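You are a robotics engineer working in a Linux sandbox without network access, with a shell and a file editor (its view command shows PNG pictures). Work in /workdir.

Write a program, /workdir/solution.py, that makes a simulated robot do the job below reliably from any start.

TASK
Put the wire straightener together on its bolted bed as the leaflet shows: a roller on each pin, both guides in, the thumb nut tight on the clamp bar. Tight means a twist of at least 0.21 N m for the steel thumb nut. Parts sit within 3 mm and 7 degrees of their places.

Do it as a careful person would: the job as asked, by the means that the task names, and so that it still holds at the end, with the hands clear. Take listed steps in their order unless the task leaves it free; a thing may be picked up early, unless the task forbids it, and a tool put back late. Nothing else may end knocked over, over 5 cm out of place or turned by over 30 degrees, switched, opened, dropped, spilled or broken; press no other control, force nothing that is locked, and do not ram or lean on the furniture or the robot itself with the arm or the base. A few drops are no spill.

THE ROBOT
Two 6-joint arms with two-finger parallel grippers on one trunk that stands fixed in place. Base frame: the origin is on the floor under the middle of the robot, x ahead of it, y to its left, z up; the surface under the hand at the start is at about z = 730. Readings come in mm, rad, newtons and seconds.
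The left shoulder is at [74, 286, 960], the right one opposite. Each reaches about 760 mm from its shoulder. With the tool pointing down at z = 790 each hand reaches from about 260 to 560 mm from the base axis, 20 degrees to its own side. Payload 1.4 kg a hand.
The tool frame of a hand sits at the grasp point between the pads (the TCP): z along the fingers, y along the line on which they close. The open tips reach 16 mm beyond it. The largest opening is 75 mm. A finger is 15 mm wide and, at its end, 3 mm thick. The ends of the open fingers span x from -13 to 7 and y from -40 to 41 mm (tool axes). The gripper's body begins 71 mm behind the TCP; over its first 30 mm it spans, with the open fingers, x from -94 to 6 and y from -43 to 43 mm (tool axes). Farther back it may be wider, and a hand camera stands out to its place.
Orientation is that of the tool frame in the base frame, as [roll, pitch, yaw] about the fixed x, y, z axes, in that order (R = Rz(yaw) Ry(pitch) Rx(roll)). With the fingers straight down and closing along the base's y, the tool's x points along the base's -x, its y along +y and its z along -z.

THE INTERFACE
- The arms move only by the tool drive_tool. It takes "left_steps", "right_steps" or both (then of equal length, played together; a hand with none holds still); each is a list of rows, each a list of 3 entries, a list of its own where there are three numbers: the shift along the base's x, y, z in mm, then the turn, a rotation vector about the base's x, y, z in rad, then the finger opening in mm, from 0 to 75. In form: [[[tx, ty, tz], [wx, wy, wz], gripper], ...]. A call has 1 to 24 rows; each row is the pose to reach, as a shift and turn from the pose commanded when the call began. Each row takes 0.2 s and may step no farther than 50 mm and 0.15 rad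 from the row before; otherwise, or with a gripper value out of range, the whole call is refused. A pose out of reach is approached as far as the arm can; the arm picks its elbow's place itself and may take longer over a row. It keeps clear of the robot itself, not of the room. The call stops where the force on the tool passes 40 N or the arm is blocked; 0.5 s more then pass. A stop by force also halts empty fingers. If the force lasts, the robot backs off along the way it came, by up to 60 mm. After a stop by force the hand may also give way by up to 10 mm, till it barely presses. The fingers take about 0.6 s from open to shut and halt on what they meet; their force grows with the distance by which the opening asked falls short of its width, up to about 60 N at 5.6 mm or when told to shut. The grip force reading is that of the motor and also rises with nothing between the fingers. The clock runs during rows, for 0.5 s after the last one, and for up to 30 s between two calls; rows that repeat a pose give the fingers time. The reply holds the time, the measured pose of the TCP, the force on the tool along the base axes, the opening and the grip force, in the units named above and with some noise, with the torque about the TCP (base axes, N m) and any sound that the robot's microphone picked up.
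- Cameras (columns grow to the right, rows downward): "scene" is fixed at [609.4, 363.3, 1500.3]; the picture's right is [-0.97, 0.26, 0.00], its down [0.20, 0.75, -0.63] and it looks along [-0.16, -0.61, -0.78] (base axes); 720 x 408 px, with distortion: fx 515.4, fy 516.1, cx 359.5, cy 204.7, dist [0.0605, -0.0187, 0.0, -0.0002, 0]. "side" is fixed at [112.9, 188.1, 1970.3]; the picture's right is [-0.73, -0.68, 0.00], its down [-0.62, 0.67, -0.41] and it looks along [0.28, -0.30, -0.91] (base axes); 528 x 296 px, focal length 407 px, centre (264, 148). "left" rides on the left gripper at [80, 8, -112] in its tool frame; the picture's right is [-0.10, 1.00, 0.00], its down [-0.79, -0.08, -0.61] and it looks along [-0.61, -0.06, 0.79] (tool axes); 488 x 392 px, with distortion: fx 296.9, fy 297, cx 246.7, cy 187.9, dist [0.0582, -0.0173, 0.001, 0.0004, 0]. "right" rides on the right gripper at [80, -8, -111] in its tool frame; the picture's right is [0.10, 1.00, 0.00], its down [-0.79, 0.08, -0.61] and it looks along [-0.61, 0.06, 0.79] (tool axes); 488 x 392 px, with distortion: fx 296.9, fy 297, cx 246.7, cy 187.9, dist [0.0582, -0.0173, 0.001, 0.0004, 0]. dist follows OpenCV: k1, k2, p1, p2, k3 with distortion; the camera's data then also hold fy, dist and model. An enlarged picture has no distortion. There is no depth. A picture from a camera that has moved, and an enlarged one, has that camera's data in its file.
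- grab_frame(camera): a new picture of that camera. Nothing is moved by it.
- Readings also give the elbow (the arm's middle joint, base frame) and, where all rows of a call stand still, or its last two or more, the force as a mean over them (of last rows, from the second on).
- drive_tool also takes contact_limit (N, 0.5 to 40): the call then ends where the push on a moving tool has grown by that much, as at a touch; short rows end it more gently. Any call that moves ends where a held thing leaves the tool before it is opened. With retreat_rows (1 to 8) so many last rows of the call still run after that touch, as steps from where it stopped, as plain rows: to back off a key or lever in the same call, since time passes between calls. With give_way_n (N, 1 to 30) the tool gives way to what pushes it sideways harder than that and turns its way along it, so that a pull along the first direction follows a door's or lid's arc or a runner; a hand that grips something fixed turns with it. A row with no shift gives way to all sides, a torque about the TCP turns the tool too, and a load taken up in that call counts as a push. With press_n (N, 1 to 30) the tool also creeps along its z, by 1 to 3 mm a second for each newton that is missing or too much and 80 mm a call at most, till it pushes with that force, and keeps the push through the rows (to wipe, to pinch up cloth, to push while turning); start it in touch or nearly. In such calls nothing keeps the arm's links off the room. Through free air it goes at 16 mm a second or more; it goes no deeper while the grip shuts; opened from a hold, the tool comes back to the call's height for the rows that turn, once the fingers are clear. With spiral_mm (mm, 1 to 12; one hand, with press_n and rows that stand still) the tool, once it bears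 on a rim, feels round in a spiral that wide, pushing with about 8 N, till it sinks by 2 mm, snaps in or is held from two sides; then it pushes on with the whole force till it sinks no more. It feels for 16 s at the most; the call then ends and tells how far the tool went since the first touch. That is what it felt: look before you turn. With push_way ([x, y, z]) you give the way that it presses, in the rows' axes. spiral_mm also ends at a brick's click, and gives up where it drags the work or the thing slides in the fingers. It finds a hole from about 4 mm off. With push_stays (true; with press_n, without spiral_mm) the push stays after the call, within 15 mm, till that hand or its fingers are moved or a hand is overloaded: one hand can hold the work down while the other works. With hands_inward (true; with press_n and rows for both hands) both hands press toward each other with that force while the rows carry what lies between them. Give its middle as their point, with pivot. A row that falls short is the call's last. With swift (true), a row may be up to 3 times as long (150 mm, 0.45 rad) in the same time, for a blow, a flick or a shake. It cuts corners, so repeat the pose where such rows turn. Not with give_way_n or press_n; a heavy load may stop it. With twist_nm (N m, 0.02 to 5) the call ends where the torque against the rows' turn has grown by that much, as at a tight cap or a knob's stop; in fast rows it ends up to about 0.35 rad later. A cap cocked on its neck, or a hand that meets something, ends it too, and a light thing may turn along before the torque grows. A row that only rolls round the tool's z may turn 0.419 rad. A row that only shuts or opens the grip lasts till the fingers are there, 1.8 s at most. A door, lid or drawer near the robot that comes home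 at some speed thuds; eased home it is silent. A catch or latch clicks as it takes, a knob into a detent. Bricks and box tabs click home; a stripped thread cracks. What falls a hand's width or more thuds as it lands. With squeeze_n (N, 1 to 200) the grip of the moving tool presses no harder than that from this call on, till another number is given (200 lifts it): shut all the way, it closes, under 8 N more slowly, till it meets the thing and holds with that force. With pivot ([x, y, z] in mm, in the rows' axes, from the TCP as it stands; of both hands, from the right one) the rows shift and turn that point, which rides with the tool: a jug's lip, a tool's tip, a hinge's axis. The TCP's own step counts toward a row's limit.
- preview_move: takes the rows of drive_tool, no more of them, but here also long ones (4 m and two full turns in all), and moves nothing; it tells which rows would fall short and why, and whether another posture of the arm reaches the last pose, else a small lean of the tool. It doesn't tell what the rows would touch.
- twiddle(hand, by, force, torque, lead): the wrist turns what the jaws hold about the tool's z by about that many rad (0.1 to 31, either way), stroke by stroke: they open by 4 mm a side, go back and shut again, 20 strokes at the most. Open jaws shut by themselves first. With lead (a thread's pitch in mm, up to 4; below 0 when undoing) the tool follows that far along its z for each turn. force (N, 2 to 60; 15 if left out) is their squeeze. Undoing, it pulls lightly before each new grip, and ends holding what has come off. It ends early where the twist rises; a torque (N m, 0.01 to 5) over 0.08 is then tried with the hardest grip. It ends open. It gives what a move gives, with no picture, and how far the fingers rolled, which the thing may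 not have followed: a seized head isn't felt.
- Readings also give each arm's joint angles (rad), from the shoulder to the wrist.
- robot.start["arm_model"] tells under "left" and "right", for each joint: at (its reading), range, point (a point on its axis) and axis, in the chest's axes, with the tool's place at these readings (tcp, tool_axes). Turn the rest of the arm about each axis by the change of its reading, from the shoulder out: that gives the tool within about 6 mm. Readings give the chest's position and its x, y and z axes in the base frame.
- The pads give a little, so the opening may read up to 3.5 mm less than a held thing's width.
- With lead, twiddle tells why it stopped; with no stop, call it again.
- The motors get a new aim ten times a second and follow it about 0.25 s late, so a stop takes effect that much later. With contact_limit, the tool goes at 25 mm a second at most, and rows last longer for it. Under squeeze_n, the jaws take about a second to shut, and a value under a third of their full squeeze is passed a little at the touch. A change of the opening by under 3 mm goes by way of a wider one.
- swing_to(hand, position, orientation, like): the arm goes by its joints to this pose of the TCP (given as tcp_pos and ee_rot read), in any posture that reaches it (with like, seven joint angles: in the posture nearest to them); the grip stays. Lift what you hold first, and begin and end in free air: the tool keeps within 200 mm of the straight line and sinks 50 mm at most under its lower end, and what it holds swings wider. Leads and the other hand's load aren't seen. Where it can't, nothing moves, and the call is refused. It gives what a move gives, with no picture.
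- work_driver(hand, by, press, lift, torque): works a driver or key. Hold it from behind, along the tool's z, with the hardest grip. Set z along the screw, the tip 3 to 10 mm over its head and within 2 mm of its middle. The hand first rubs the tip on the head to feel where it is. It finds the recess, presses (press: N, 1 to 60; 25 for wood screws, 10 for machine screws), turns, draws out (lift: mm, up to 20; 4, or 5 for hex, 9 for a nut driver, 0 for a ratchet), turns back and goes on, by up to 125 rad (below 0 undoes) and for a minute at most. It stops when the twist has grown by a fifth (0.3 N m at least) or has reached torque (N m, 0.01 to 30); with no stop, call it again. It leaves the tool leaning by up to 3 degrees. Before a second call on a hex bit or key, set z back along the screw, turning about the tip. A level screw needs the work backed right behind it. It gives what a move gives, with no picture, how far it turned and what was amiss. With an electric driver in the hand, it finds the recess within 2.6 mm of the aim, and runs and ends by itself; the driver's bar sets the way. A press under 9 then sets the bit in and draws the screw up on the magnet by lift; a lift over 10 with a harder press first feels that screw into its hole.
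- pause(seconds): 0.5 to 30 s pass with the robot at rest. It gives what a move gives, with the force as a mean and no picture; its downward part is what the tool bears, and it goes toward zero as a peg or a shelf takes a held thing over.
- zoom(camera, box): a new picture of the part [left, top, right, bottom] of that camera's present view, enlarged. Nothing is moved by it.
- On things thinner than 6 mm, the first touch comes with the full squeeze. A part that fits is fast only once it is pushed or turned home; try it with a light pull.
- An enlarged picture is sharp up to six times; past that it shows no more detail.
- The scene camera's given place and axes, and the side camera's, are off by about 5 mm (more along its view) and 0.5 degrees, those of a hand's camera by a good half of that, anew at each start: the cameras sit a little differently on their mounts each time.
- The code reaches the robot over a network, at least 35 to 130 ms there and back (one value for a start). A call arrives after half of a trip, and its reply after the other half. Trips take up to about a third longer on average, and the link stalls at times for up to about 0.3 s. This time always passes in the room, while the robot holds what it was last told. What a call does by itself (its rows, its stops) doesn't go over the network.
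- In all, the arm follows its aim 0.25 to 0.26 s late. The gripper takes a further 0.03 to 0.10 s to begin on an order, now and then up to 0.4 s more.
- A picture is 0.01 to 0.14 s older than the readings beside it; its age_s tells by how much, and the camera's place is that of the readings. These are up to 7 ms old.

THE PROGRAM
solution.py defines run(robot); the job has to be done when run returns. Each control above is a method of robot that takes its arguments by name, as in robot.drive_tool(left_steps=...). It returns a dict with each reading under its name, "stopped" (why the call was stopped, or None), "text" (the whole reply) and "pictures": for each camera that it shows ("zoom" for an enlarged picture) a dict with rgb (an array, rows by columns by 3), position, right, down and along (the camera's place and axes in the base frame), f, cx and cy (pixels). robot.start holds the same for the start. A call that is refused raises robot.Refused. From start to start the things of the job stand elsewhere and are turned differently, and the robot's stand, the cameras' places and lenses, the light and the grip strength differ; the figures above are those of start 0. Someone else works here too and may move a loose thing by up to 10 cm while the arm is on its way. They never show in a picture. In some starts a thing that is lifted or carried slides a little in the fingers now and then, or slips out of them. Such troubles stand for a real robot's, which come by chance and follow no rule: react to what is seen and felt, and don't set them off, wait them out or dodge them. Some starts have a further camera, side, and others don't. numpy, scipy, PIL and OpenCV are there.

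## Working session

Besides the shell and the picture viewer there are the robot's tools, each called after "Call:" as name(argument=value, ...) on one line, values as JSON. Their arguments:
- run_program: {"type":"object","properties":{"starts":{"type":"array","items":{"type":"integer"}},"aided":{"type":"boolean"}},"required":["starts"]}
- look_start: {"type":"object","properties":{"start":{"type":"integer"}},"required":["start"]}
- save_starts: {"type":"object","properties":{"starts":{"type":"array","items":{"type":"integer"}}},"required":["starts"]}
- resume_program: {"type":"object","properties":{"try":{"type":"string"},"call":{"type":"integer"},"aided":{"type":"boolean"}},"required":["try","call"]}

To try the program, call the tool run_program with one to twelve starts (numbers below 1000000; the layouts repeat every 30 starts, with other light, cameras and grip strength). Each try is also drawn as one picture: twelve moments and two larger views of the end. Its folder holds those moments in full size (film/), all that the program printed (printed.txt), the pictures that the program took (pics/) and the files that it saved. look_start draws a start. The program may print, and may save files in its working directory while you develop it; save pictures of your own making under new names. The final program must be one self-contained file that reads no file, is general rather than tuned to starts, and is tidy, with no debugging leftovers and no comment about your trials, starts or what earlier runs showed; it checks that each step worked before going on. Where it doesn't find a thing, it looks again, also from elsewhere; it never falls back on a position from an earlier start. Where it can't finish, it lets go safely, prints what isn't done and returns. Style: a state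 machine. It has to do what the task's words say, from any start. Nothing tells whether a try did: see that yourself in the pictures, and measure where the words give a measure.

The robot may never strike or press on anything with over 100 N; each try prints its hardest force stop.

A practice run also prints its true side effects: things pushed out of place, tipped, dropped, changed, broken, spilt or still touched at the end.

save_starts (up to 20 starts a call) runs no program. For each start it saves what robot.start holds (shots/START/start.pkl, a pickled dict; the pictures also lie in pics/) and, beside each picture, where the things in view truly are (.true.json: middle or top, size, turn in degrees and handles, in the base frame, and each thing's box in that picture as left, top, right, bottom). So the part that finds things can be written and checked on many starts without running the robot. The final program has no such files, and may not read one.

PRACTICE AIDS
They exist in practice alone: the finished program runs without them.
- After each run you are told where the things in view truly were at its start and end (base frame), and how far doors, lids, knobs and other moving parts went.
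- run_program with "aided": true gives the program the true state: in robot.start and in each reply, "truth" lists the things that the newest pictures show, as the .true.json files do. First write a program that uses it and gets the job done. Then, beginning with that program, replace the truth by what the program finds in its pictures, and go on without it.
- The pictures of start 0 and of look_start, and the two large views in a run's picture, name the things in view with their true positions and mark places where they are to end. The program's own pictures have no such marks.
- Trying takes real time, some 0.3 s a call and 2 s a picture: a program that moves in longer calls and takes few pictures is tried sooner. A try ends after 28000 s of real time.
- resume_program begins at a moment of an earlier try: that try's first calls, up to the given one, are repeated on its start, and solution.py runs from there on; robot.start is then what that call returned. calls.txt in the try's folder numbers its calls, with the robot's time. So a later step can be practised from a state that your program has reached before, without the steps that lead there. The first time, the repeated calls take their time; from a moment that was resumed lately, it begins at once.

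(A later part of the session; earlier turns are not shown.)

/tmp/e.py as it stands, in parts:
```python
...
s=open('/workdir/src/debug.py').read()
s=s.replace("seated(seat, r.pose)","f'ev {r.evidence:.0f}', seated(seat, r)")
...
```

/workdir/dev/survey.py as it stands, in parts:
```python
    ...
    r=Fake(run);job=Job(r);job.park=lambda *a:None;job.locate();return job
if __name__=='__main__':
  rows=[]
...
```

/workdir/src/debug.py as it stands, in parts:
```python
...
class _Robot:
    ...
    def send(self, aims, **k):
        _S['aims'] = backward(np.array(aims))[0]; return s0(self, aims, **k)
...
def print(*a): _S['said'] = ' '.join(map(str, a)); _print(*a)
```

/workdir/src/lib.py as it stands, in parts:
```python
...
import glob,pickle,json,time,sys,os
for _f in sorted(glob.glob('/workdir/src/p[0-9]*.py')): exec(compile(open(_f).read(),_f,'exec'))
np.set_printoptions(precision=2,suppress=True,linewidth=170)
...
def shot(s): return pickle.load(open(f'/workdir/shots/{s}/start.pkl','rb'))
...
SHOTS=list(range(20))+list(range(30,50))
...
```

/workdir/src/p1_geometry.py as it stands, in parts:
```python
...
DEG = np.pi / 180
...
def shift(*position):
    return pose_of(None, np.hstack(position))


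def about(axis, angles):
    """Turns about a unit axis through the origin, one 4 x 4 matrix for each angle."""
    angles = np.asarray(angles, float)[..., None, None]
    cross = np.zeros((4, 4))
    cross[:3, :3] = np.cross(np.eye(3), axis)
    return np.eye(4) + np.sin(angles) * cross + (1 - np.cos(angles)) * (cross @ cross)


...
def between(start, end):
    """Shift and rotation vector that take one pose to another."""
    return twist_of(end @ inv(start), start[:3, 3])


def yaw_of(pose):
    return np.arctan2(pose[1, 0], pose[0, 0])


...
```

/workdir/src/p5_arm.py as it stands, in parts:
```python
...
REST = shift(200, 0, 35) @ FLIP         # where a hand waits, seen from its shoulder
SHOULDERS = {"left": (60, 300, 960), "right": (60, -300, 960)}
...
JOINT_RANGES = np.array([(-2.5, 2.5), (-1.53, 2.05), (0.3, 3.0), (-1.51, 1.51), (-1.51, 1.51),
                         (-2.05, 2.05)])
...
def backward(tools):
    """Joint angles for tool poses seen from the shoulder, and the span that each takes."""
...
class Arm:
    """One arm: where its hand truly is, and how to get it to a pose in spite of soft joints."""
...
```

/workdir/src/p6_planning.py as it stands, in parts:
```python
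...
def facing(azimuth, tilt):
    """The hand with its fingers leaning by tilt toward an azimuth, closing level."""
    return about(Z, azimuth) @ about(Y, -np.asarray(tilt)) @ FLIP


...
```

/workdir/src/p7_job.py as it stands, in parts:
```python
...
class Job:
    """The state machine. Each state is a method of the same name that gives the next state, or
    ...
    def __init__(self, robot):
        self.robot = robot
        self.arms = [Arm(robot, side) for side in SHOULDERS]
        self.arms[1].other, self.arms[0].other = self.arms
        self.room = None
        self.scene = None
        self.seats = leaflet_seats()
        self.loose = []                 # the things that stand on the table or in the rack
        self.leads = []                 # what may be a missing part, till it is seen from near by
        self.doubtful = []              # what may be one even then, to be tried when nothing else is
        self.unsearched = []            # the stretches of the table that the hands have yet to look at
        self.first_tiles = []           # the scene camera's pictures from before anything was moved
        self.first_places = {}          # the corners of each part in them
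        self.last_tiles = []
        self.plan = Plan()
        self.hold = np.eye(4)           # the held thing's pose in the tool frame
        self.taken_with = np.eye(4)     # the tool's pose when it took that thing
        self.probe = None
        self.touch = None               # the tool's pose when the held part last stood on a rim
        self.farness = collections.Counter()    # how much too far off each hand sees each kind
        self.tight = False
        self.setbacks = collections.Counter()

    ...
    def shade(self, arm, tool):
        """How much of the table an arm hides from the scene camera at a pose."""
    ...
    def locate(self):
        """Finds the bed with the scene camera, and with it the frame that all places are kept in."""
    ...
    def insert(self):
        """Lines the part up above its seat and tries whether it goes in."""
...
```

View /tmp/a.png

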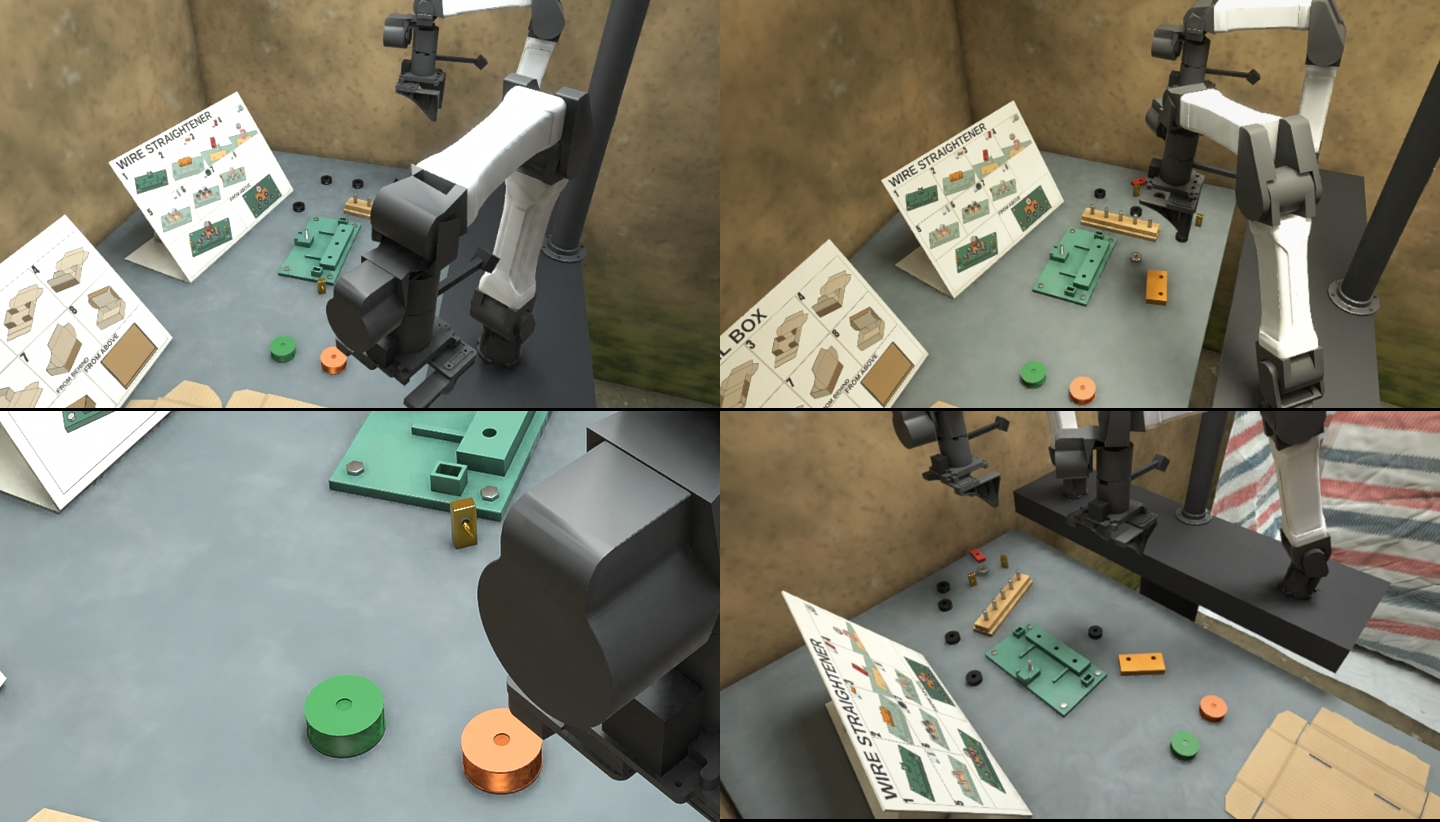

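```bash
cd /workdir; cat > dev/shade.py <<'E'
import sys;sys.path.insert(0,'/workdir/src')
from lib import *
class Fake:
    Refused=KeyError
    def __init__(s,n): s.start=shot(n)
    def grab_frame(s,camera): return s.start
    def zoom(s,camera,box): return {'pictures':{'zoom':s.start['pictures']['scene']}}
def job_for(n):
    job=Job(Fake(n));job.locate();return job
if __name__=='__main__':
  for n in SHOTS:
    try: job=job_for(n)
    except Exception as e: print(n,repr(e));continue
    a=job.arms[0];b=job.arms[1]
    yaws=np.arange(-40,131,10)
    print(n,'eye',job.scene.read_pose[:3,3].round(),'edges',job.room.near_edge,job.room.right_edge,'base',job.room.base[:2,3].round(),round(yaw_of(job.room.base)/DEG),' L',' '.join(f'{job.shade(a,a.shoulder@about(Z,y*DEG)@REST):.0f}' for y in yaws),' R',f'{min(job.shade(b,r) for r in b.rests):.0f}',len(b.rests))
E
python3 dev/shade.py
```

```text
0 eye [ 609.  363. 1500.] edges -318.0 -429.0 base [-522.   14.] 0  L 0 0 0 0 0 0 0 0 0 0 0 0 0 0 0 0 0 0  R 0 4
1 eye [ 819.  630. 1798.] edges -309.0 -432.0 base [-470.   25.] -1  L 0 0 0 0 0 0 0 0 0 0 0 0 0 0 0 0 0 0  R 0 4
2 eye [ 624.  475. 1510.] edges -315.0 -429.0 base [-518.   23.] 0  L 0 0 0 0 0 0 0 0 0 0 0 0 0 0 0 0 0 0  R 0 4
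3 eye [ 755.  545. 1361.] edges -318.0 -432.0 base [-520.   12.] 0  L 0 0 0 0 0 0 0 0 0 0 0 0 0 0 0 0 0 0  R 0 4
4 eye [ 305.  561. 1378.] edges -450.0 -408.0 base [-521.   66.] 0  L 5 12 25 29 32 33 30 16 1 0 0 0 0 0 0 0 0 0  R 0 5
5 eye [ 964.  -79. 1601.] edges -318.0 -432.0 base [-569.   23.] 0  L 0 0 0 0 0 0 0 0 0 0 0 0 0 0 0 0 0 0  R 0 4
6 eye [ 557.  581. 1497.] edges -318.0 -429.0 base [-571.   25.] 0  L 0 0 0 0 0 0 0 0 0 0 0 0 0 0 0 0 0 0  R 0 4
7 eye [ 839.  417. 1459.] edges -318.0 -432.0 base [-566.   33.] 0  L 0 0 0 0 0 0 0 0 0 0 0 0 0 0 0 0 0 0  R 0 5
8 eye [ 735.  526. 1388.] edges -315.0 -432.0 base [-520.   65.] 0  L 0 0 0 0 0 0 0 0 0 0 0 0 0 0 0 0 0 0  R 0 6
9 eye [ 310.  692. 1515.] edges -315.0 -432.0 base [-475.  116.] -45  L 0 0 2 8 15 23 29 28 15 5 1 0 0 0 0 0 0 0  R 0 3
10 eye [ 872.  377. 1387.] edges -315.0 -432.0 base [-468.   14.] 0  L 0 0 0 0 0 0 0 0 0 0 0 0 0 0 0 0 0 0  R 0 4
11 eye [ 654.  490. 1482.] edges -315.0 -429.0 base [-469.   29.] 0  L 0 0 0 0 0 0 0 0 0 0 0 0 0 0 0 0 0 0  R 0 4
12 eye [ 916.  874. 1508.] edges -315.0 -429.0 base [-518.   19.] 0  L 0 0 0 0 0 0 0 0 0 0 0 0 0 0 0 0 0 0  R 0 4
13 eye [ 883.  380. 1438.] edges -318.0 -432.0 base [-570.   20.] 0  L 0 0 0 0 0 0 0 0 0 0 0 0 0 0 0 0 0 0  R 0 4
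14 eye [ 150.  439. 1672.] edges -321.0 -432.0 base [-578.   19.] 0  L 34 39 41 42 41 31 9 1 0 0 0 0 0 0 0 0 0 0  R 0 4
15 eye [ 549.  401. 1620.] edges -321.0 -432.0 base [-572.   11.] 1  L 0 0 0 0 0 1 0 0 0 0 0 0 0 0 0 0 0 0  R 0 4
16 eye [ 669.  462. 1431.] edges -318.0 -432.0 base [-568.   76.] 1  L 0 0 0 0 0 0 0 0 0 0 0 0 0 0 0 0 0 0  R 0 7
17 eye [ 822.  287. 1491.] edges -315.0 -432.0 base [-517.   90.] 0  L 0 0 0 0 0 0 0 0 0 0 0 0 0 0 0 0 0 0  R 0 7
18 eye [ 621.  486. 1460.] edges -315.0 -429.0 base [-568.   31.] 0  L 0 0 0 0 0 0 0 0 0 0 0 0 0 0 0 0 0 0  R 0 4
19 eye [ 816.  338. 1535.] edges -315.0 -432.0 base [-468.   33.] 0  L 0 0 0 0 0 0 0 0 0 0 0 0 0 0 0 0 0 0  R 0 5
30 eye [ 576.  482. 1382.] edges -318.0 -429.0 base [-520.   17.] 0  L 0 0 0 0 0 0 0 0 0 0 0 0 0 0 0 0 0 0  R 0 4
31 eye [  18.  -12. 1484.] edges -450.0 -435.0 base [-458.   36.] 0  L 7 2 0 0 0 0 0 0 0 0 0 0 0 0 0 0 0 0  R 0 5
32 eye [ 190.  836. 1639.] edges -450.0 -432.0 base [-519.   18.] 0  L 22 32 38 42 44 43 42 40 36 25 5 0 0 0 0 0 0 0  R 0 4
33 eye [ 668.  618. 1306.] edges -318.0 -429.0 base [-519.   20.] 0  L 0 0 0 0 0 0 0 0 0 0 0 0 0 0 0 0 0 0  R 0 4
34 eye [ 826.  452. 1343.] edges -315.0 -429.0 base [-518.   66.] 0  L 0 0 0 0 0 0 0 0 0 0 0 0 0 0 0 0 0 0  R 0 6
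35 eye [ 551.  532. 1458.] edges -318.0 -432.0 base [-569.   16.] 0  L 0 0 0 0 0 0 0 0 0 0 0 0 0 0 0 0 0 0  R 0 4
36 eye [ 971.  147. 1565.] edges -318.0 -435.0 base [-568.   27.] 1  L 0 0 0 0 0 0 0 0 0 0 0 0 0 0 0 0 0 0  R 0 5
37 eye [ 931. -154. 1612.] edges -318.0 -435.0 base [-572.   15.] 0  L 0 0 0 0 0 0 0 0 0 0 0 0 0 0 0 0 0 0  R 0 4
38 eye [ 883. -297. 1602.] edges -318.0 -435.0 base [-521.   73.] 0  L 0 0 0 0 0 0 0 0 0 0 0 0 0 0 0 0 0 0  R 0 7
39 eye [  18.   19. 1485.] edges -450.0 -432.0 base [-471.  121.] -46  L 45 36 27 16 8 3 1 1 0 0 0 0 0 0 0 0 0 0  R 0 4
40 eye [ 793.  442. 1384.] edges -315.0 -432.0 base [-468.   24.] 0  L 0 0 0 0 0 0 0 0 0 0 0 0 0 0 0 0 0 0  R 0 4
41 eye [ 851.  409. 1436.] edges -315.0 -429.0 base [-469.   20.] 0  L 0 0 0 0 0 0 0 0 0 0 0 0 0 0 0 0 0 0  R 0 4
42 eye [ 899.  468. 1414.] edges -318.0 -429.0 base [-518.   11.] 0  L 0 0 0 0 0 0 0 0 0 0 0 0 0 0 0 0 0 0  R 0 4
43 eye [ 285.  445. 1575.] edges -318.0 -432.0 base [-572.   15.] 0  L 6 19 28 32 32 28 10 0 0 0 0 0 0 0 0 0 0 0  R 0 4
44 eye [ 148.  480. 1644.] edges -318.0 -432.0 base [-569.   28.] 0  L 36 40 43 44 43 37 17 2 0 0 0 0 0 0 0 0 0 0  R 0 4
45 eye [ 822.  447. 1488.] edges -318.0 -432.0 base [-568.   24.] 0  L 0 0 0 0 0 0 0 0 0 0 0 0 0 0 0 0 0 0  R 0 4
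46 eye [ 120.  816. 1481.] edges -318.0 -432.0 base [-574.   62.] 0  L 15 22 26 33 39 40 42 43 40 32 18 2 0 0 0 0 0 0  R 0 6
47 eye [ 631.  417. 1476.] edges -318.0 -432.0 base [-520.   70.] 0  L 0 0 0 0 0 0 0 0 0 0 0 0 0 0 0 0 0 0  R 0 6
48 eye [ 878.  426. 1888.] edges -318.0 -432.0 base [-570.   24.] 0  L 0 0 0 0 0 0 0 0 0 0 0 0 0 0 0 0 0 0  R 0 4
49 eye [ 120.  933. 1533.] edges -450.0 -429.0 base [-474.   22.] 0  L 15 23 28 32 40 43 44 45 45 42 32 9 0 0 0 0 0 0  R 0 4
```

```bash
cd /workdir; sed -n '1,2p;25,75p' runs/032_start41/log.txt | cut -c1-330; grep -h "would meet" runs/*/log.txt | cut -c1-250 | awk '{$1="";$2="";print}' | sort | uniq -c | sort -rn | head -20; grep -l "would meet" runs/*/log.txt
```

```text
   0    0.0 LOCATE cpu 0
   2    0.0   ROOM -315.0 -432.0 (185.0 -17.0 0.0 yaw -12 lean 0.0)
  25   48.0   camera pic 26 wide True sup 0.70 shown 0.81 [-0.4 -0.1 -1.1 | -0.1 0.2 0.5] sd [0.8 0.9 0.9 | 0.1 0.2 0.2]
  25   48.0   ERRORS left [-0.7  0.  -0.   1.2  2.6 -2.3] [ 3.4 -2.2 -0.1]
  25   48.0   ERRORS right [-0.5 -0.  -0.1  0.2  1.6 -0.4] [-2.1 -3.5 -0. ]
  25   48.0 SURVEY cpu 5
  26   52.5   travel r (-208.3 -278.9 265.0 yaw -180 lean 0.0) miss [-0.7 -0.7 0.4 | -0.2 -0.0 0.2] F [-0.3  0.5 -1.2] gap 74.9
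  27   56.3   travel l (-210.1 321.1 265.0 yaw -180 lean 0.0) miss [-1.1 -1.7 -1.0 | -0.4 0.3 0.4] F [ 2.1 -0.2  1.3] gap 74.9
  35   56.3   leads gui -176,-301,18 0.35; missing
  35   56.3   things rac -68,-201,13 0.75; blo -131,151,8 0.78; ree -31,314,9 0.71; ree -131,314,9 0.69; pin -140,-226,33 0.74; pin -104,-213,33 0.70; pin -32,-189,33 0.69; pin 4,-177,33 0.69; pin -68,-201,33 0.69; bar -150,-401,6 0.78; rol -140,21,6 0.77; rol 26,-305,6 0.75; rol 79,-206,6 0.75; rol -11,-363,6 0.74; rol 118,-83,
  35   56.3 CHOOSE cpu 23
  35   56.3   PLAN slide block left cost 3.0 width 44 pick (-132.2 152.3 27.8 yaw 134 lean 20.0) place (2.8 1.7 45.9 yaw 90 lean 20.0) seat
  35   56.3 APPROACH cpu 23
  36   76.8   travel r (-215.0 -330.7 265.0 yaw 165 lean 0.0) miss [-0.1 0.2 -0.2 | -0.3 0.2 -0.2] F [-1.5  0.8 -0.5] gap 74.9
  37   80.3   travel l (-147.3 167.9 87.4 yaw 134 lean 20.0) miss [2.6 0.5 -0.1 | 0.1 -0.3 -0.1] F [-0.3 -1.1  1.5] gap 52.0
  38   80.3   locate slide block pic 39 score 0.68 [-1.5 0.4 -0.7 | 0.1 0.1 0.2] (-132.6 151.5 7.2 yaw -46 lean 0.2)
  38   80.3    truth [-130.6  153.3    8. ] yaw -46 tilt 0
  38   80.3 GRASP cpu 23
  39   82.6   glide l (-133.7 152.7 38.7 yaw 134 lean 19.9) miss [0.9 -0.7 0.1 | 0.1 -0.2 -0.1] F [-1.7  2.3  1.2] gap 52.0
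  40   82.6   locate slide block pic 41 score 0.69 [-0.1 0.2 0.4 | 0.1 0.1 0.2] (-132.7 151.6 7.5 yaw -46 lean 0.3)
  41   84.0   glide l (-133.9 152.8 35.1 yaw 134 lean 19.7) miss [-0.8 0.9 -0.2 | 0.1 0.1 0.1] F [-1.5  0.7  0.4] gap 52.0
  42   85.5   glide l (-133.8 152.8 27.5 yaw 134 lean 19.7) miss [-0.9 -0.4 -1.0 | -0.1 0.3 -0.2] F [-0.1 -0.5  1.5] gap 52.0
  43   86.7   fingers 0 -> 44.3 59.9 N, hand moved [0.4 0.2 0.4 | 0.1 -0.2 0.1]
  44   88.5   glide l (-133.8 152.8 97.0 yaw 134 lean 19.8) miss [-2.3 1.8 -1.8 | 0.5 0.7 -0.0] F [-0.4  0.  -6.2] gap 44.3
  44   88.5 CARRY cpu 23
  45   91.8   travel l (2.9 2.0 96.9 yaw 90 lean 19.8) miss [-0.4 1.2 -0.2 | 0.6 0.0 0.1] F [-5.4  3.6 -4.9] gap 44.3
  46   91.8   camera pic 47 wide False sup 0.62 shown 0.30 [0.7 1.4 -0.7 | 0.3 0.1 0.2] sd [0.6 0.5 0.5 | 0.2 0.2 0.1]
  46   91.8 INSERT cpu 23
  47   91.8   HOLD block pic 48 sups 0.71/60 0.70/60 0.70/61 0.38/8 change [-0.4 0.1 0.0 | 0.5 0.6 0.2] now (2.4 3.0 77.2 yaw -90 lean 1.7) truth [ 2.8  4.7 77. ] yaw -90 tilt 1
  48   94.0   glide l (2.6 2.6 65.8 yaw 90 lean 20.5) miss [0.5 0.9 -0.4 | -0.0 -0.0 0.1] F [ 1.  -0.7 -3.1] gap 44.3
  49   94.0   camera pic 50 wide False sup 0.68 shown 0.35 [-0.4 -0.8 -0.0 | 0.2 -0.1 -0.1] sd [0.5 0.3 0.4 | 0.2 0.1 0.1]
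  50   95.7   glide l (2.6 2.6 60.8 yaw 90 lean 20.5) miss [-0.4 0.4 0.5 | 0.2 -0.1 0.2] F [ 0.   0.5 -2.8] gap 44.3
  51   97.3   glide l (2.6 2.6 55.8 yaw 90 lean 20.5) miss [-1.1 -0.0 -1.4 | 0.1 0.1 -0.1] F [-3.4  2.  -3.6] gap 44.3
  53   99.3   camera pic 54 wide False sup 0.70 shown 0.40 [0.2 -0.1 1.4 | -0.3 -0.1 0.1] sd [0.4 0.2 0.3 | 0.1 0.1 0.1]
  53   99.3   DEPTH block try 0 aim [0. 0.] seen -0.1 [-1.1  1.3] kin 1.3 truth [ 2.8  2.7 34. ] yaw -90 tilt 0
  55  103.0   camera pic 56 wide False sup 0.70 shown 0.40 [-0.5 -0.4 -0.2 | -0.2 0.1 0.1] sd [0.4 0.2 0.3 | 0.1 0.1 0.1]
  55  103.0   DEPTH block try 0 aim [0. 0.] seen 6.9 [0.3 1.2] kin 6.7 truth [ 3.8  2.7 27. ] yaw -90 tilt 1
  55  103.0 LOWER cpu 24
  57  104.7   camera pic 58 wide False sup 0.70 shown 0.39 [-0.2 -0.0 -0.5 | -0.2 0.1 0.1] sd [0.4 0.2 0.2 | 0.1 0.1 0.1]
  57  104.7   DEPTH block try 0 aim [0. 0.] seen 8.6 [0.4 1. ] kin 8.1 truth [ 3.8  2.7 25. ] yaw -90 tilt 1
  57  104.7 RELEASE cpu 24
  58  106.1   fingers 50.012865965617415 -> 50.3 0.1 N, hand moved [1.2 -2.5 1.4 | -0.4 -0.0 0.4]
  59  107.1   glide l (4.4 1.3 55.6 yaw 90 lean 21.2) miss [1.6 -2.4 1.9 | -0.5 -0.5 0.0] F [ 0.5 -1.5 -1.7] gap 50.1
  60  108.8   glide l (4.4 1.3 87.6 yaw 90 lean 21.2) miss [2.8 -0.8 4.2 | -0.4 -0.4 -0.2] F [-2.3  0.9 -1. ] gap 50.1
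  60  108.8 CHECK cpu 24
  61  108.8   camera pic 62 wide False sup 0.66 shown 0.47 [-0.3 -0.6 -0.2 | -0.2 0.1 0.0] sd [0.6 0.4 0.5 | 0.1 0.2 0.1]
  62  108.8   SEAT block pic 63 sup 0.68 shown 0.86 [-0.3 1.6 4.8 | 5.6 0.4 -0.0] ev 51 False truth [ 2.8  2.7 22. ] yaw -90 tilt 5
  63  111.9   travel l (-19.4 54.5 117.4 yaw 112 lean 25.0) miss [0.5 -1.5 -1.5 | -0.5 0.2 -0.2] F [ 3.5 -2.7 -0.9] gap 75.0
  64  111.9   camera pic 65 wide False sup 0.71 shown 0.64 [-1.0 -0.7 -0.9 | -0.2 -0.2 -0.1] sd [0.7 0.4 0.7 | 0.2 0.2 0.1]
  65  111.9   SEAT block pic 66 sup 0.67 shown 0.81 [-0.5 1.1 4.2 | 5.1 -0.3 0.1] ev 53 False truth [ 2.8  2.7 22. ] yaw -90 tilt 5
  66  116.4   travel l (-55.5 8.0 117.4 yaw 172 lean 25.0) miss [-1.6 -1.0 0.0 | -0.1 -0.0 0.1] F [-2.4  2.4  0.3] gap 75.0
  67  116.4   camera pic 68 wide False sup 0.71 shown 0.84 [-0.5 0.3 0.7 | -0.1 -0.0 -0.2] sd [0.5 0.9 0.6 | 0.2 0.2 0.1]
  68  116.4   SEAT block pic 69 sup 0.70 shown 0.79 [-0.6 1.0 4.2 | 5.0 -0.2 -0.1] ev 52 False truth [ 2.8  2.7 22. ] yaw -90 tilt 5
      6   TEXT right hand out of reach, approached as far as the arm can: row 1 (row 1: the arm would meet the robot's body; short by 6.0 mm and 0.0 rad)
      3   TEXT left hand out of reach, approached as far as the arm can: row 1 (row 1: the arm would meet the robot's body; short by 6.0 mm and 0.052 rad)
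      3   TEXT left hand out of reach, approached as far as the arm can: row 1 (row 1: the arm would meet the other arm; short by 3.0 mm and 0.035 rad)
      3   TEXT left hand out of reach, approached as far as the arm can: row 1 (row 1: the arm would meet the other arm; short by 11.0 mm and 0.122 rad)
      2   TEXT left hand out of reach, approached as far as the arm can: row 2 (row 2: the arm would meet the robot's body; short by 4.0 mm and 0.0 rad)
      2   TEXT left hand out of reach, approached as far as the arm can: row 1 (row 1: the arm would meet the robot's body; short by 5.0 mm and 0.035 rad)
      2   TEXT left hand out of reach, approached as far as the arm can: row 1 (row 1: the arm would meet the other arm; short by 7.0 mm and 0.052 rad)
      2   TEXT left hand out of reach, approached as far as the arm can: row 1 (row 1: the arm would meet the other arm; short by 10.0 mm and 0.122 rad)
      1   TEXT right hand out of reach, approached as far as the arm can: row 9 (row 9: the arm would meet the other arm; short by 4.0 mm and 0.052 rad)
      1   TEXT right hand out of reach, approached as far as the arm can: row 7 (row 7: the arm would meet the robot's body; short by 10.0 mm and 0.087 rad)
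      1   TEXT right hand out of reach, approached as far as the arm can: row 3 (row 3: the arm would meet the robot's body; short by 11.0 mm and 0.0 rad)
      1   TEXT right hand out of reach, approached as far as the arm can: row 2 (row 2: the arm would meet the other arm; short by 10.0 mm and 0.087 rad)
      1   TEXT right hand out of reach, approached as far as the arm can: row 1 (row 1: the arm would meet the robot's body; short by 5.0 mm and 0.0 rad)
      1   TEXT left hand out of reach, approached as far as the arm can: row 8 (row 8: the arm would meet the other arm; short by 13.0 mm and 0.105 rad)
      1   TEXT left hand out of reach, approached as far as the arm can: row 7 (row 7: the arm would meet the robot's body; short by 28.0 mm and 0.035 rad)
      1   TEXT left hand out of reach, approached as far as the arm can: row 7 (row 7: the arm would meet the other arm; short by 9.0 mm and 0.07 rad)
      1   TEXT left hand out of reach, approached as far as the arm can: row 7 (row 7: the arm would meet the other arm; short by 6.0 mm and 0.052 rad)
      1   TEXT left hand out of reach, approached as far as the arm can: row 7 (row 7: the arm would meet the other arm; short by 10.0 mm and 0.087 rad)
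      1   TEXT left hand out of reach, approached as far as the arm can: row 6 (row 6: the arm would meet the robot's body; short by 5.0 mm and 0.052 rad)
      1   TEXT left hand out of reach, approached as far as the arm can: row 6 (row 6: the arm would meet the robot's body; short by 4.0 mm and 0.035 rad)
runs/020_start7/log.txt
runs/020_start9/log.txt
runs/027_start6/log.txt
runs/027_start9/log.txt
runs/032_start41/log.txt
runs/032_start49/log.txt
```

```bash
cd /workdir; grep -n "things\|PLAN\|SETBACK" runs/032_start41/log.txt | cut -c1-900 | head -8;  awk '$1>=76' runs/032_start41/log.txt | grep -v "BOTH" | cut -c1-250 | head -60; grep -B4 -A3 "would meet" runs/032_start49/log.txt | cut -c1-250 | head -40
```

```text
32:  35   56.3   things rac -68,-201,13 0.75; blo -131,151,8 0.78; ree -31,314,9 0.71; ree -131,314,9 0.69; pin -140,-226,33 0.74; pin -104,-213,33 0.70; pin -32,-189,33 0.69; pin 4,-177,33 0.69; pin -68,-201,33 0.69; bar -150,-401,6 0.78; rol -140,21,6 0.77; rol 26,-305,6 0.75; rol 79,-206,6 0.75; rol -11,-363,6 0.74; rol 118,-83,6 0.73; nut -117,-340,7 0.72; gui -170,-316,18 0.68; gui -69,-321,18 0.67;
34:  35   56.3   PLAN slide block left cost 3.0 width 44 pick (-132.2 152.3 27.8 yaw 134 lean 20.0) place (2.8 1.7 45.9 yaw 90 lean 20.0) seat
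89:  80  134.1   PLAN clamp bar right cost 10.7 width 22 pick (-145.9 -383.6 19.7 yaw -102 lean 25.0) place (-135.3 -42.4 19.7 yaw -105 lean 25.0) STOPOVER
101:  89  155.2   SETBACK Setback in GRASP: the hand does not get down to the clamp bar truth [-148.  -399.8    6. ] yaw -12 tilt 0
110: 102  167.5   things rac -68,-201,13 0.75; ree -31,314,9 0.71; ree -131,314,9 0.69; pin -140,-226,33 0.74; pin -104,-213,33 0.70; pin -32,-189,33 0.69; pin 4,-177,33 0.69; pin -68,-201,33 0.69; rol -140,21,6 0.77; rol 26,-305,6 0.75; rol 79,-206,6 0.75; rol -11,-363,6 0.74; rol 118,-83,6 0.73; nut -117,-340,7 0.72; gui -69,-321,18 0.67;
116: 106  206.1   SETBACK Setback in CONFIRM: the right arm falls short truth [-148.  -399.8    6. ] yaw -12 tilt 0
121: 108  207.9   SETBACK Setback in RECOVER: the right arm falls short
125: 110  209.8   SETBACK Setback in RECOVER: the right arm falls short
  76  130.9   glide l (-0.5 60.4 52.5 yaw 160 lean 14.9) miss [-0.7 0.5 -1.9 | -0.0 -0.1 0.0] F [ 1.2 -0.8 -1. ] gap 0.0
  77  132.5   glide l (-0.5 60.4 87.2 yaw 160 lean 14.9) miss [-0.2 0.3 -0.5 | 0.2 0.4 -0.1] F [ 0.8 -1.4 -1.6] gap 0.0
  78  134.1   fingers 75 -> 75.1 0.0 N, hand moved [-1.7 1.8 0.2 | 0.3 0.1 0.1]
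  78  134.1 CHECK cpu 26
  79  134.1   camera pic 80 wide False sup 0.75 shown 0.70 [-1.0 -0.4 -1.2 | 0.1 0.2 -0.1] sd [0.5 0.4 0.5 | 0.1 0.2 0.1]
  80  134.1   SEAT block pic 81 sup 0.65 shown 0.68 [-0.8 -0.2 0.5 | 0.4 -0.3 0.2] ev 50 True truth [ 2.9  0.7 18. ] yaw -90 tilt 0
  80  134.1 CHOOSE cpu 26
  80  134.1   PLAN clamp bar right cost 10.7 width 22 pick (-145.9 -383.6 19.7 yaw -102 lean 25.0) place (-135.3 -42.4 19.7 yaw -105 lean 25.0) STOPOVER
  80  134.1 APPROACH cpu 28
  82  143.2   travel l (-310.6 494.0 265.0 yaw -120 lean 0.0) miss [-1.5 -2.2 0.2 | -0.1 0.2 -0.0] F [1.6 1.4 2. ] gap 75.1
  83  148.5   travel r (-142.7 -368.4 86.4 yaw -102 lean 25.0) miss [1.0 1.6 -1.9 | 0.5 -0.1 0.0] F [ 1.  -0.2  0.4] gap 29.4
  84  148.5   locate clamp bar pic 85 score 0.79 [-1.9 -1.7 1.3 | 0.0 0.0 0.5] (-151.6 -403.2 7.2 yaw 169 lean 0.0)
  84  148.5    truth [-148.  -399.8    6. ] yaw -12 tilt 0
  84  148.5 GRASP cpu 28
  85  150.8   glide r (-148.0 -385.3 35.5 yaw -101 lean 25.0) miss [-0.5 -0.5 0.5 | 0.1 0.2 -0.2] F [-1.7  0.4  1.9] gap 29.4
  86  150.8   locate clamp bar pic 87 score 0.77 [0.5 0.3 0.9 | -0.0 -0.0 -0.1] (-151.0 -402.9 8.1 yaw 168 lean 0.0)
  87  152.2   glide r (-147.4 -385.1 32.4 yaw -102 lean 24.6) miss [0.5 -0.4 0.7 | -0.2 -0.3 -0.2] F [0.2 0.2 0.9] gap 29.4
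  88  153.8   glide r (-147.4 -385.1 21.9 yaw -102 lean 24.5) miss [1.5 -6.5 7.5 | -2.6 0.3 0.8] F [ 1.6 -0.8 12.1] gap 29.1
  89  155.2   glide r (-147.4 -385.1 21.9 yaw -102 lean 24.5) miss [1.2 -6.4 7.2 | -2.6 0.2 0.9] F [ 2.3 -2.1 15.9] gap 29.1
  89  155.2   SETBACK Setback in GRASP: the hand does not get down to the clamp bar truth [-148.  -399.8    6. ] yaw -12 tilt 0
  89  155.2 RECOVER cpu 28
  90  156.2   fingers 29.702192703363792 -> 29.1 0.2 N, hand moved [-0.1 -0.1 -0.0 | -0.1 0.1 -0.1]
  91  157.2   glide r (-146.4 -391.2 38.8 yaw -101 lean 27.2) miss [1.0 2.1 -3.3 | 0.9 -0.3 -0.1] F [ 0.8  0.4 -1. ] gap 29.4
  92  159.1   glide r (-146.4 -391.2 86.3 yaw -101 lean 27.2) miss [-0.4 2.2 -2.1 | 0.9 0.3 -0.1] F [ 1.1  0.  -2.4] gap 29.4
  92  159.1 SURVEY cpu 28
  93  163.7   travel r (-208.3 -278.9 265.0 yaw -180 lean 0.0) miss [-0.0 0.2 -0.2 | -0.0 0.0 -0.3] F [ 0.4  0.7 -1.4] gap 74.4
  94  167.5   travel l (-210.1 321.1 265.0 yaw -180 lean 0.0) miss [3.0 -1.8 0.3 | -0.3 -0.6 0.2] F [ 0.2 -0.2  0.1] gap 75.1
 102  167.5   leads bar -150,-402,6 0.78; gui -171,-315,18 0.68; gui~ -10,-52,30 0.59; gui -16,-79,29 0.38; missing clamp bar guide
 102  167.5   things rac -68,-201,13 0.75; ree -31,314,9 0.71; ree -131,314,9 0.69; pin -140,-226,33 0.74; pin -104,-213,33 0.70; pin -32,-189,33 0.69; pin 4,-177,33 0.69; pin -68,-201,33 0.69; rol -140,21,6 0.77; rol 26,-305,6 0.75; rol 79,-206,6 0.
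 102  167.5 CHOOSE cpu 56
 102  167.5 CONFIRM cpu 56
 103  199.9   travel l (-310.6 494.0 265.0 yaw -120 lean 0.0) miss [-2.7 -0.1 0.7 | -0.4 0.4 -0.2] F [-0.3 -1.3 -0.8] gap 75.1
 104  203.9   travel r (-191.5 -328.3 127.7 yaw 120 lean 23.0) miss [0.4 1.3 -0.9 | 0.3 -0.2 0.2] F [1.5 1.5 0.4] gap 74.4
 106  206.1   TEXT right hand out of reach, approached as far as the arm can: row 7 (row 7: the arm would meet the robot's body; short by 10.0 mm and 0.087 rad)
 106  206.1   SETBACK Setback in CONFIRM: the right arm falls short truth [-148.  -399.8    6. ] yaw -12 tilt 0
 106  206.1   CONFIRMED
 106  206.1 RECOVER cpu 56
 107  207.1   fingers 75.0 -> 74.4 0.0 N, hand moved [-0.1 -0.2 -0.1 | -0.1 0.1 0.0]
 108  207.9   TEXT right hand out of reach, approached as far as the arm can: row 1 (row 1: the arm would meet the robot's body; short by 5.0 mm and 0.0 rad)
 108  207.9   SETBACK Setback in RECOVER: the right arm falls short
 108  207.9 RECOVER cpu 56
 109  209.0   fingers 75.0 -> 74.4 0.0 N, hand moved [0.3 -0.1 0.4 | -0.0 -0.1 0.0]
 110  209.8   TEXT right hand out of reach, approached as far as the arm can: row 1 (row 1: the arm would meet the robot's body; short by 6.0 mm and 0.0 rad)
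 110  209.8   SETBACK Setback in RECOVER: the right arm falls short
 110  209.8 RECOVER cpu 56
 111  210.8   fingers 75.0 -> 74.4 0.0 N, hand moved [0.1 -0.0 0.1 | 0.0 0.0 -0.0]
 112  211.6   TEXT right hand out of reach, approached as far as the arm can: row 1 (row 1: the arm would meet the robot's body; short by 6.0 mm and 0.0 rad)
 112  211.6   SETBACK Setback in RECOVER: the right arm falls short
 112  211.6 RECOVER cpu 56
 113  212.7   fingers 75.0 -> 74.4 0.0 N, hand moved [0.0 -0.0 0.0 | 0.0 0.0 0.0]
 114  213.5   TEXT right hand out of reach, approached as far as the arm can: row 1 (row 1: the arm would meet the robot's body; short by 6.0 mm and 0.0 rad)
 114  213.5   SETBACK Setback in RECOVER: the right arm falls short
 114  213.5 RECOVER cpu 56
 115  214.5   fingers 75.0 -> 74.4 0.0 N, hand moved [0.0 0.0 -0.0 | 0.0 0.0 0.0]
 116  215.3   TEXT right hand out of reach, approached as far as the arm can: row 1 (row 1: the arm would meet the robot's body; short by 6.0 mm and 0.0 rad)
 116  215.3   SETBACK Setback in RECOVER: the right arm falls short
 116  215.3 RECOVER cpu 56
 117  216.4   fingers 75.0 -> 74.4 0.0 N, hand moved [0.1 -0.0 0.1 | 0.0 0.0 -0.0]
 118  217.2   TEXT right hand out of reach, approached as far as the arm can: row 1 (row 1: the arm would meet the robot's body; short by 6.0 mm and 0.0 rad)
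 118  217.2   SETBACK Setback in RECOVER: the right arm falls short
 507 1290.0   CONFIRMED
 507 1290.0 CHOOSE cpu 243
 507 1290.0 CONFIRM cpu 243
 509 1299.9   travel l (-232.9 170.0 142.8 yaw 44 lean 23.0) miss [-0.4 0.8 -0.2 | 0.3 0.3 0.3] F [ 0.4 -0.5  0.1] gap 74.4
 511 1303.8   TEXT left hand out of reach, approached as far as the arm can: row 16 (row 16: the arm would meet the robot's body; short by 6.0 mm and 0.087 rad)
 511 1303.8   SETBACK Setback in CONFIRM: the left arm falls short
 511 1303.8   CONFIRMED
 511 1303.8 RECOVER cpu 243
```

```bash
cd /workdir; ls src dev runs/032_start41; sed -n 104,110p runs/032_start41/calls.txt | cut -c1-300; cat build.sh; grep -l preview_move src/*.py dev/*.py old/* 2>/dev/null | head; grep -h -i -m3 -A3 "preview" runs/00*/printed.txt | cut -c1-400 | head -20
```

```text
dev:
ba.pkl
base.py
beds.pkl
cal.pkl
cal7.py
depths.py
e1.py
e2.py
e3.py
e4.py
e5.py
fallen_plan.py
fit0.py
graze.py
kin0.py
leaf.py
m1.py
m2.py
m3.py
m4.py
m5.py
m6.py
m7.py
m8.py
m9.py
models.py
pecks.py
plan.py
reach.py
reloc.py
roller.py
shade.py
show.py
sight.pkl
sight.py
stand.py
stand2.py
survey.py

runs/032_start41:
calls.txt
film
film.png
log.txt
moves.pkl
pics
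printed.txt
rec.pkl
solution.py

src:
debug.py
ed.py
lg.sh
lib.py
p1_geometry.py
p2_things.py
p3_vision.py
p4_finding.py
p5_arm.py
p6_planning.py
p7_job.py
rec.py
x_block.py
x_drop.py
x_drop1.py
x_lay.py
x_lay1.py
x_roller.py
x_skew.py
104 203.9 s drive_tool
105 204.0 s zoom
106 206.1 s drive_tool
107 207.1 s drive_tool
108 207.9 s drive_tool
109 209.0 s drive_tool
110 209.8 s drive_tool
#!/bin/bash
cd /workdir/src; cat p[0-9]*.py "$@" > ../solution.py; cd /tmp; python3 -c "
import runpy; g=runpy.run_path('/workdir/solution.py'); 'log' in g and g['log']('ok')"; wc -l /workdir/solution.py
```

```bash
cd /workdir; cat > src/x_body.py <<'E'

import pickle
def run(robot):
    rng = np.random.default_rng(1); out = []
    arms = [Arm(robot, s) for s in SHOULDERS]
    arms[0].send([about(Z, a * DEG) @ REST for a in (-20, 0, 20, 40, 60, 80)])
    arm = arms[1]
    arm.send([shift(150, 0, 0) @ REST] * 2)
    for call in range(420):
        poses = []
        while len(poses) < 8:
            yaw = rng.uniform(-35, 80) * DEG
            turn = facing(rng.uniform(-110, 110) * DEG, rng.uniform(-30, 50) * DEG)
            z = rng.uniform(-215, 40)
            far, near = (about(Z, yaw) @ shift(r, 0, z) @ turn for r in (330, 100))
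            j, span = backward(far)
            if span < 510 and (j > JOINT_RANGES[:, 0] + .05).all() and (j < JOINT_RANGES[:, 1] - .05).all() and far[2, 2] < -.5:
                poses += [far, near]
        for n in (8, 6, 4, 2):
            steps = [[t[:3].tolist(), t[3:].tolist(), 75.0] for t in (between(arm.command, p) for p in poses[:n])]
            try: r = robot.preview_move(right_steps=steps)
            except robot.Refused as e: continue
            out.append((poses[:n], r['text'])); break
    pickle.dump(out, open('prev.pkl', 'wb'))
    print(len(out)); print(out[0][1]); print(out[1][1])
E
./build.sh x_body.py
```

```text
2493 /workdir/solution.py
```

Call:
run_program(starts=[11], aided=true)

```text
start 11: the program ran to its end; ended at 56 s after 422 calls; force stops 0; side effects: none; picture: runs/033_start11/film.png
truly, at the start (base frame, mm): slide block middle [339.0, 132.0, 738.0], turned -46.0 degrees; axle pin middle [330.0, -245.0, 763.0], turned -71.0 degrees; grooved roller middle [588.0, -102.0, 737.0], turned 91.0 degrees; axle pin middle [366.0, -233.0, 763.0], turned -71.0 degrees; grooved roller middle [549.0, -225.0, 737.0], turned 159.0 degrees; axle pin middle [402.0, -221.0, 763.0], turned -71.0 degrees; grooved roller middle [460.0, -382.0, 737.0], turned 148.0 degrees; axle pin middle [438.0, -209.0, 763.0], turned -71.0 degrees; grooved roller middle [497.0, -324.0, 737.0], turned 174.0 degrees; axle pin middle [474.0, -196.0, 763.0], turned -71.0 degrees; grooved roller middle [331.0, 1.0, 737.0], turned 174.0 degrees; wire guide middle [300.0, -335.0, 748.0], turned -165.0 degrees; wire guide middle [401.0, -340.0, 748.0], turned 78.0 degrees; clamp bar middle [320.0, -421.0, 736.0], turned -12.0 degrees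; steel thumb nut middle [354.0, -359.0, 737.0], turned 18.0 degrees; pin rack middle [402.0, -221.0, 743.0], turned -71.0 degrees
truly, at the end (base frame, mm): slide block middle [339.0, 132.0, 738.0], turned -46.0 degrees; axle pin middle [330.0, -245.0, 763.0], turned -71.0 degrees; grooved roller middle [588.0, -102.0, 737.0], turned 91.0 degrees; axle pin middle [366.0, -233.0, 763.0], turned -71.0 degrees; grooved roller middle [549.0, -225.0, 737.0], turned 159.0 degrees; axle pin middle [402.0, -221.0, 763.0], turned -71.0 degrees; grooved roller middle [460.0, -382.0, 737.0], turned 148.0 degrees; axle pin middle [438.0, -209.0, 763.0], turned -71.0 degrees; grooved roller middle [497.0, -324.0, 737.0], turned 174.0 degrees; axle pin middle [474.0, -196.0, 763.0], turned -71.0 degrees; grooved roller middle [331.0, 1.0, 737.0], turned 174.0 degrees; wire guide middle [300.0, -335.0, 748.0], turned -165.0 degrees; wire guide middle [401.0, -340.0, 748.0], turned 78.0 degrees; clamp bar middle [320.0, -421.0, 736.0], turned -12.0 degrees; steel thumb nut middle [354.0, -359.0, 737.0], turned 18.0 degrees; pin rack middle [402.0, -221.0, 743.0], turned -71.0 degrees
420
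right hand would fall short: row 2, 4, 5, 6, 7, 8 (row 2: joint 4 at its end (1 is at the shoulder); short by 23.0 mm and 0.0 rad; no clear posture reaches the last pose from here; it does with the tool turned by [0.209, 0.471, -0.052] rad about the base axes)
right hand would fall short: row 2, 3, 5, 6, 7, 8 (row 2: the arm would meet the robot's body; short by 49.0 mm and 0.0 rad; no clear posture reaches the last pose from here)
```

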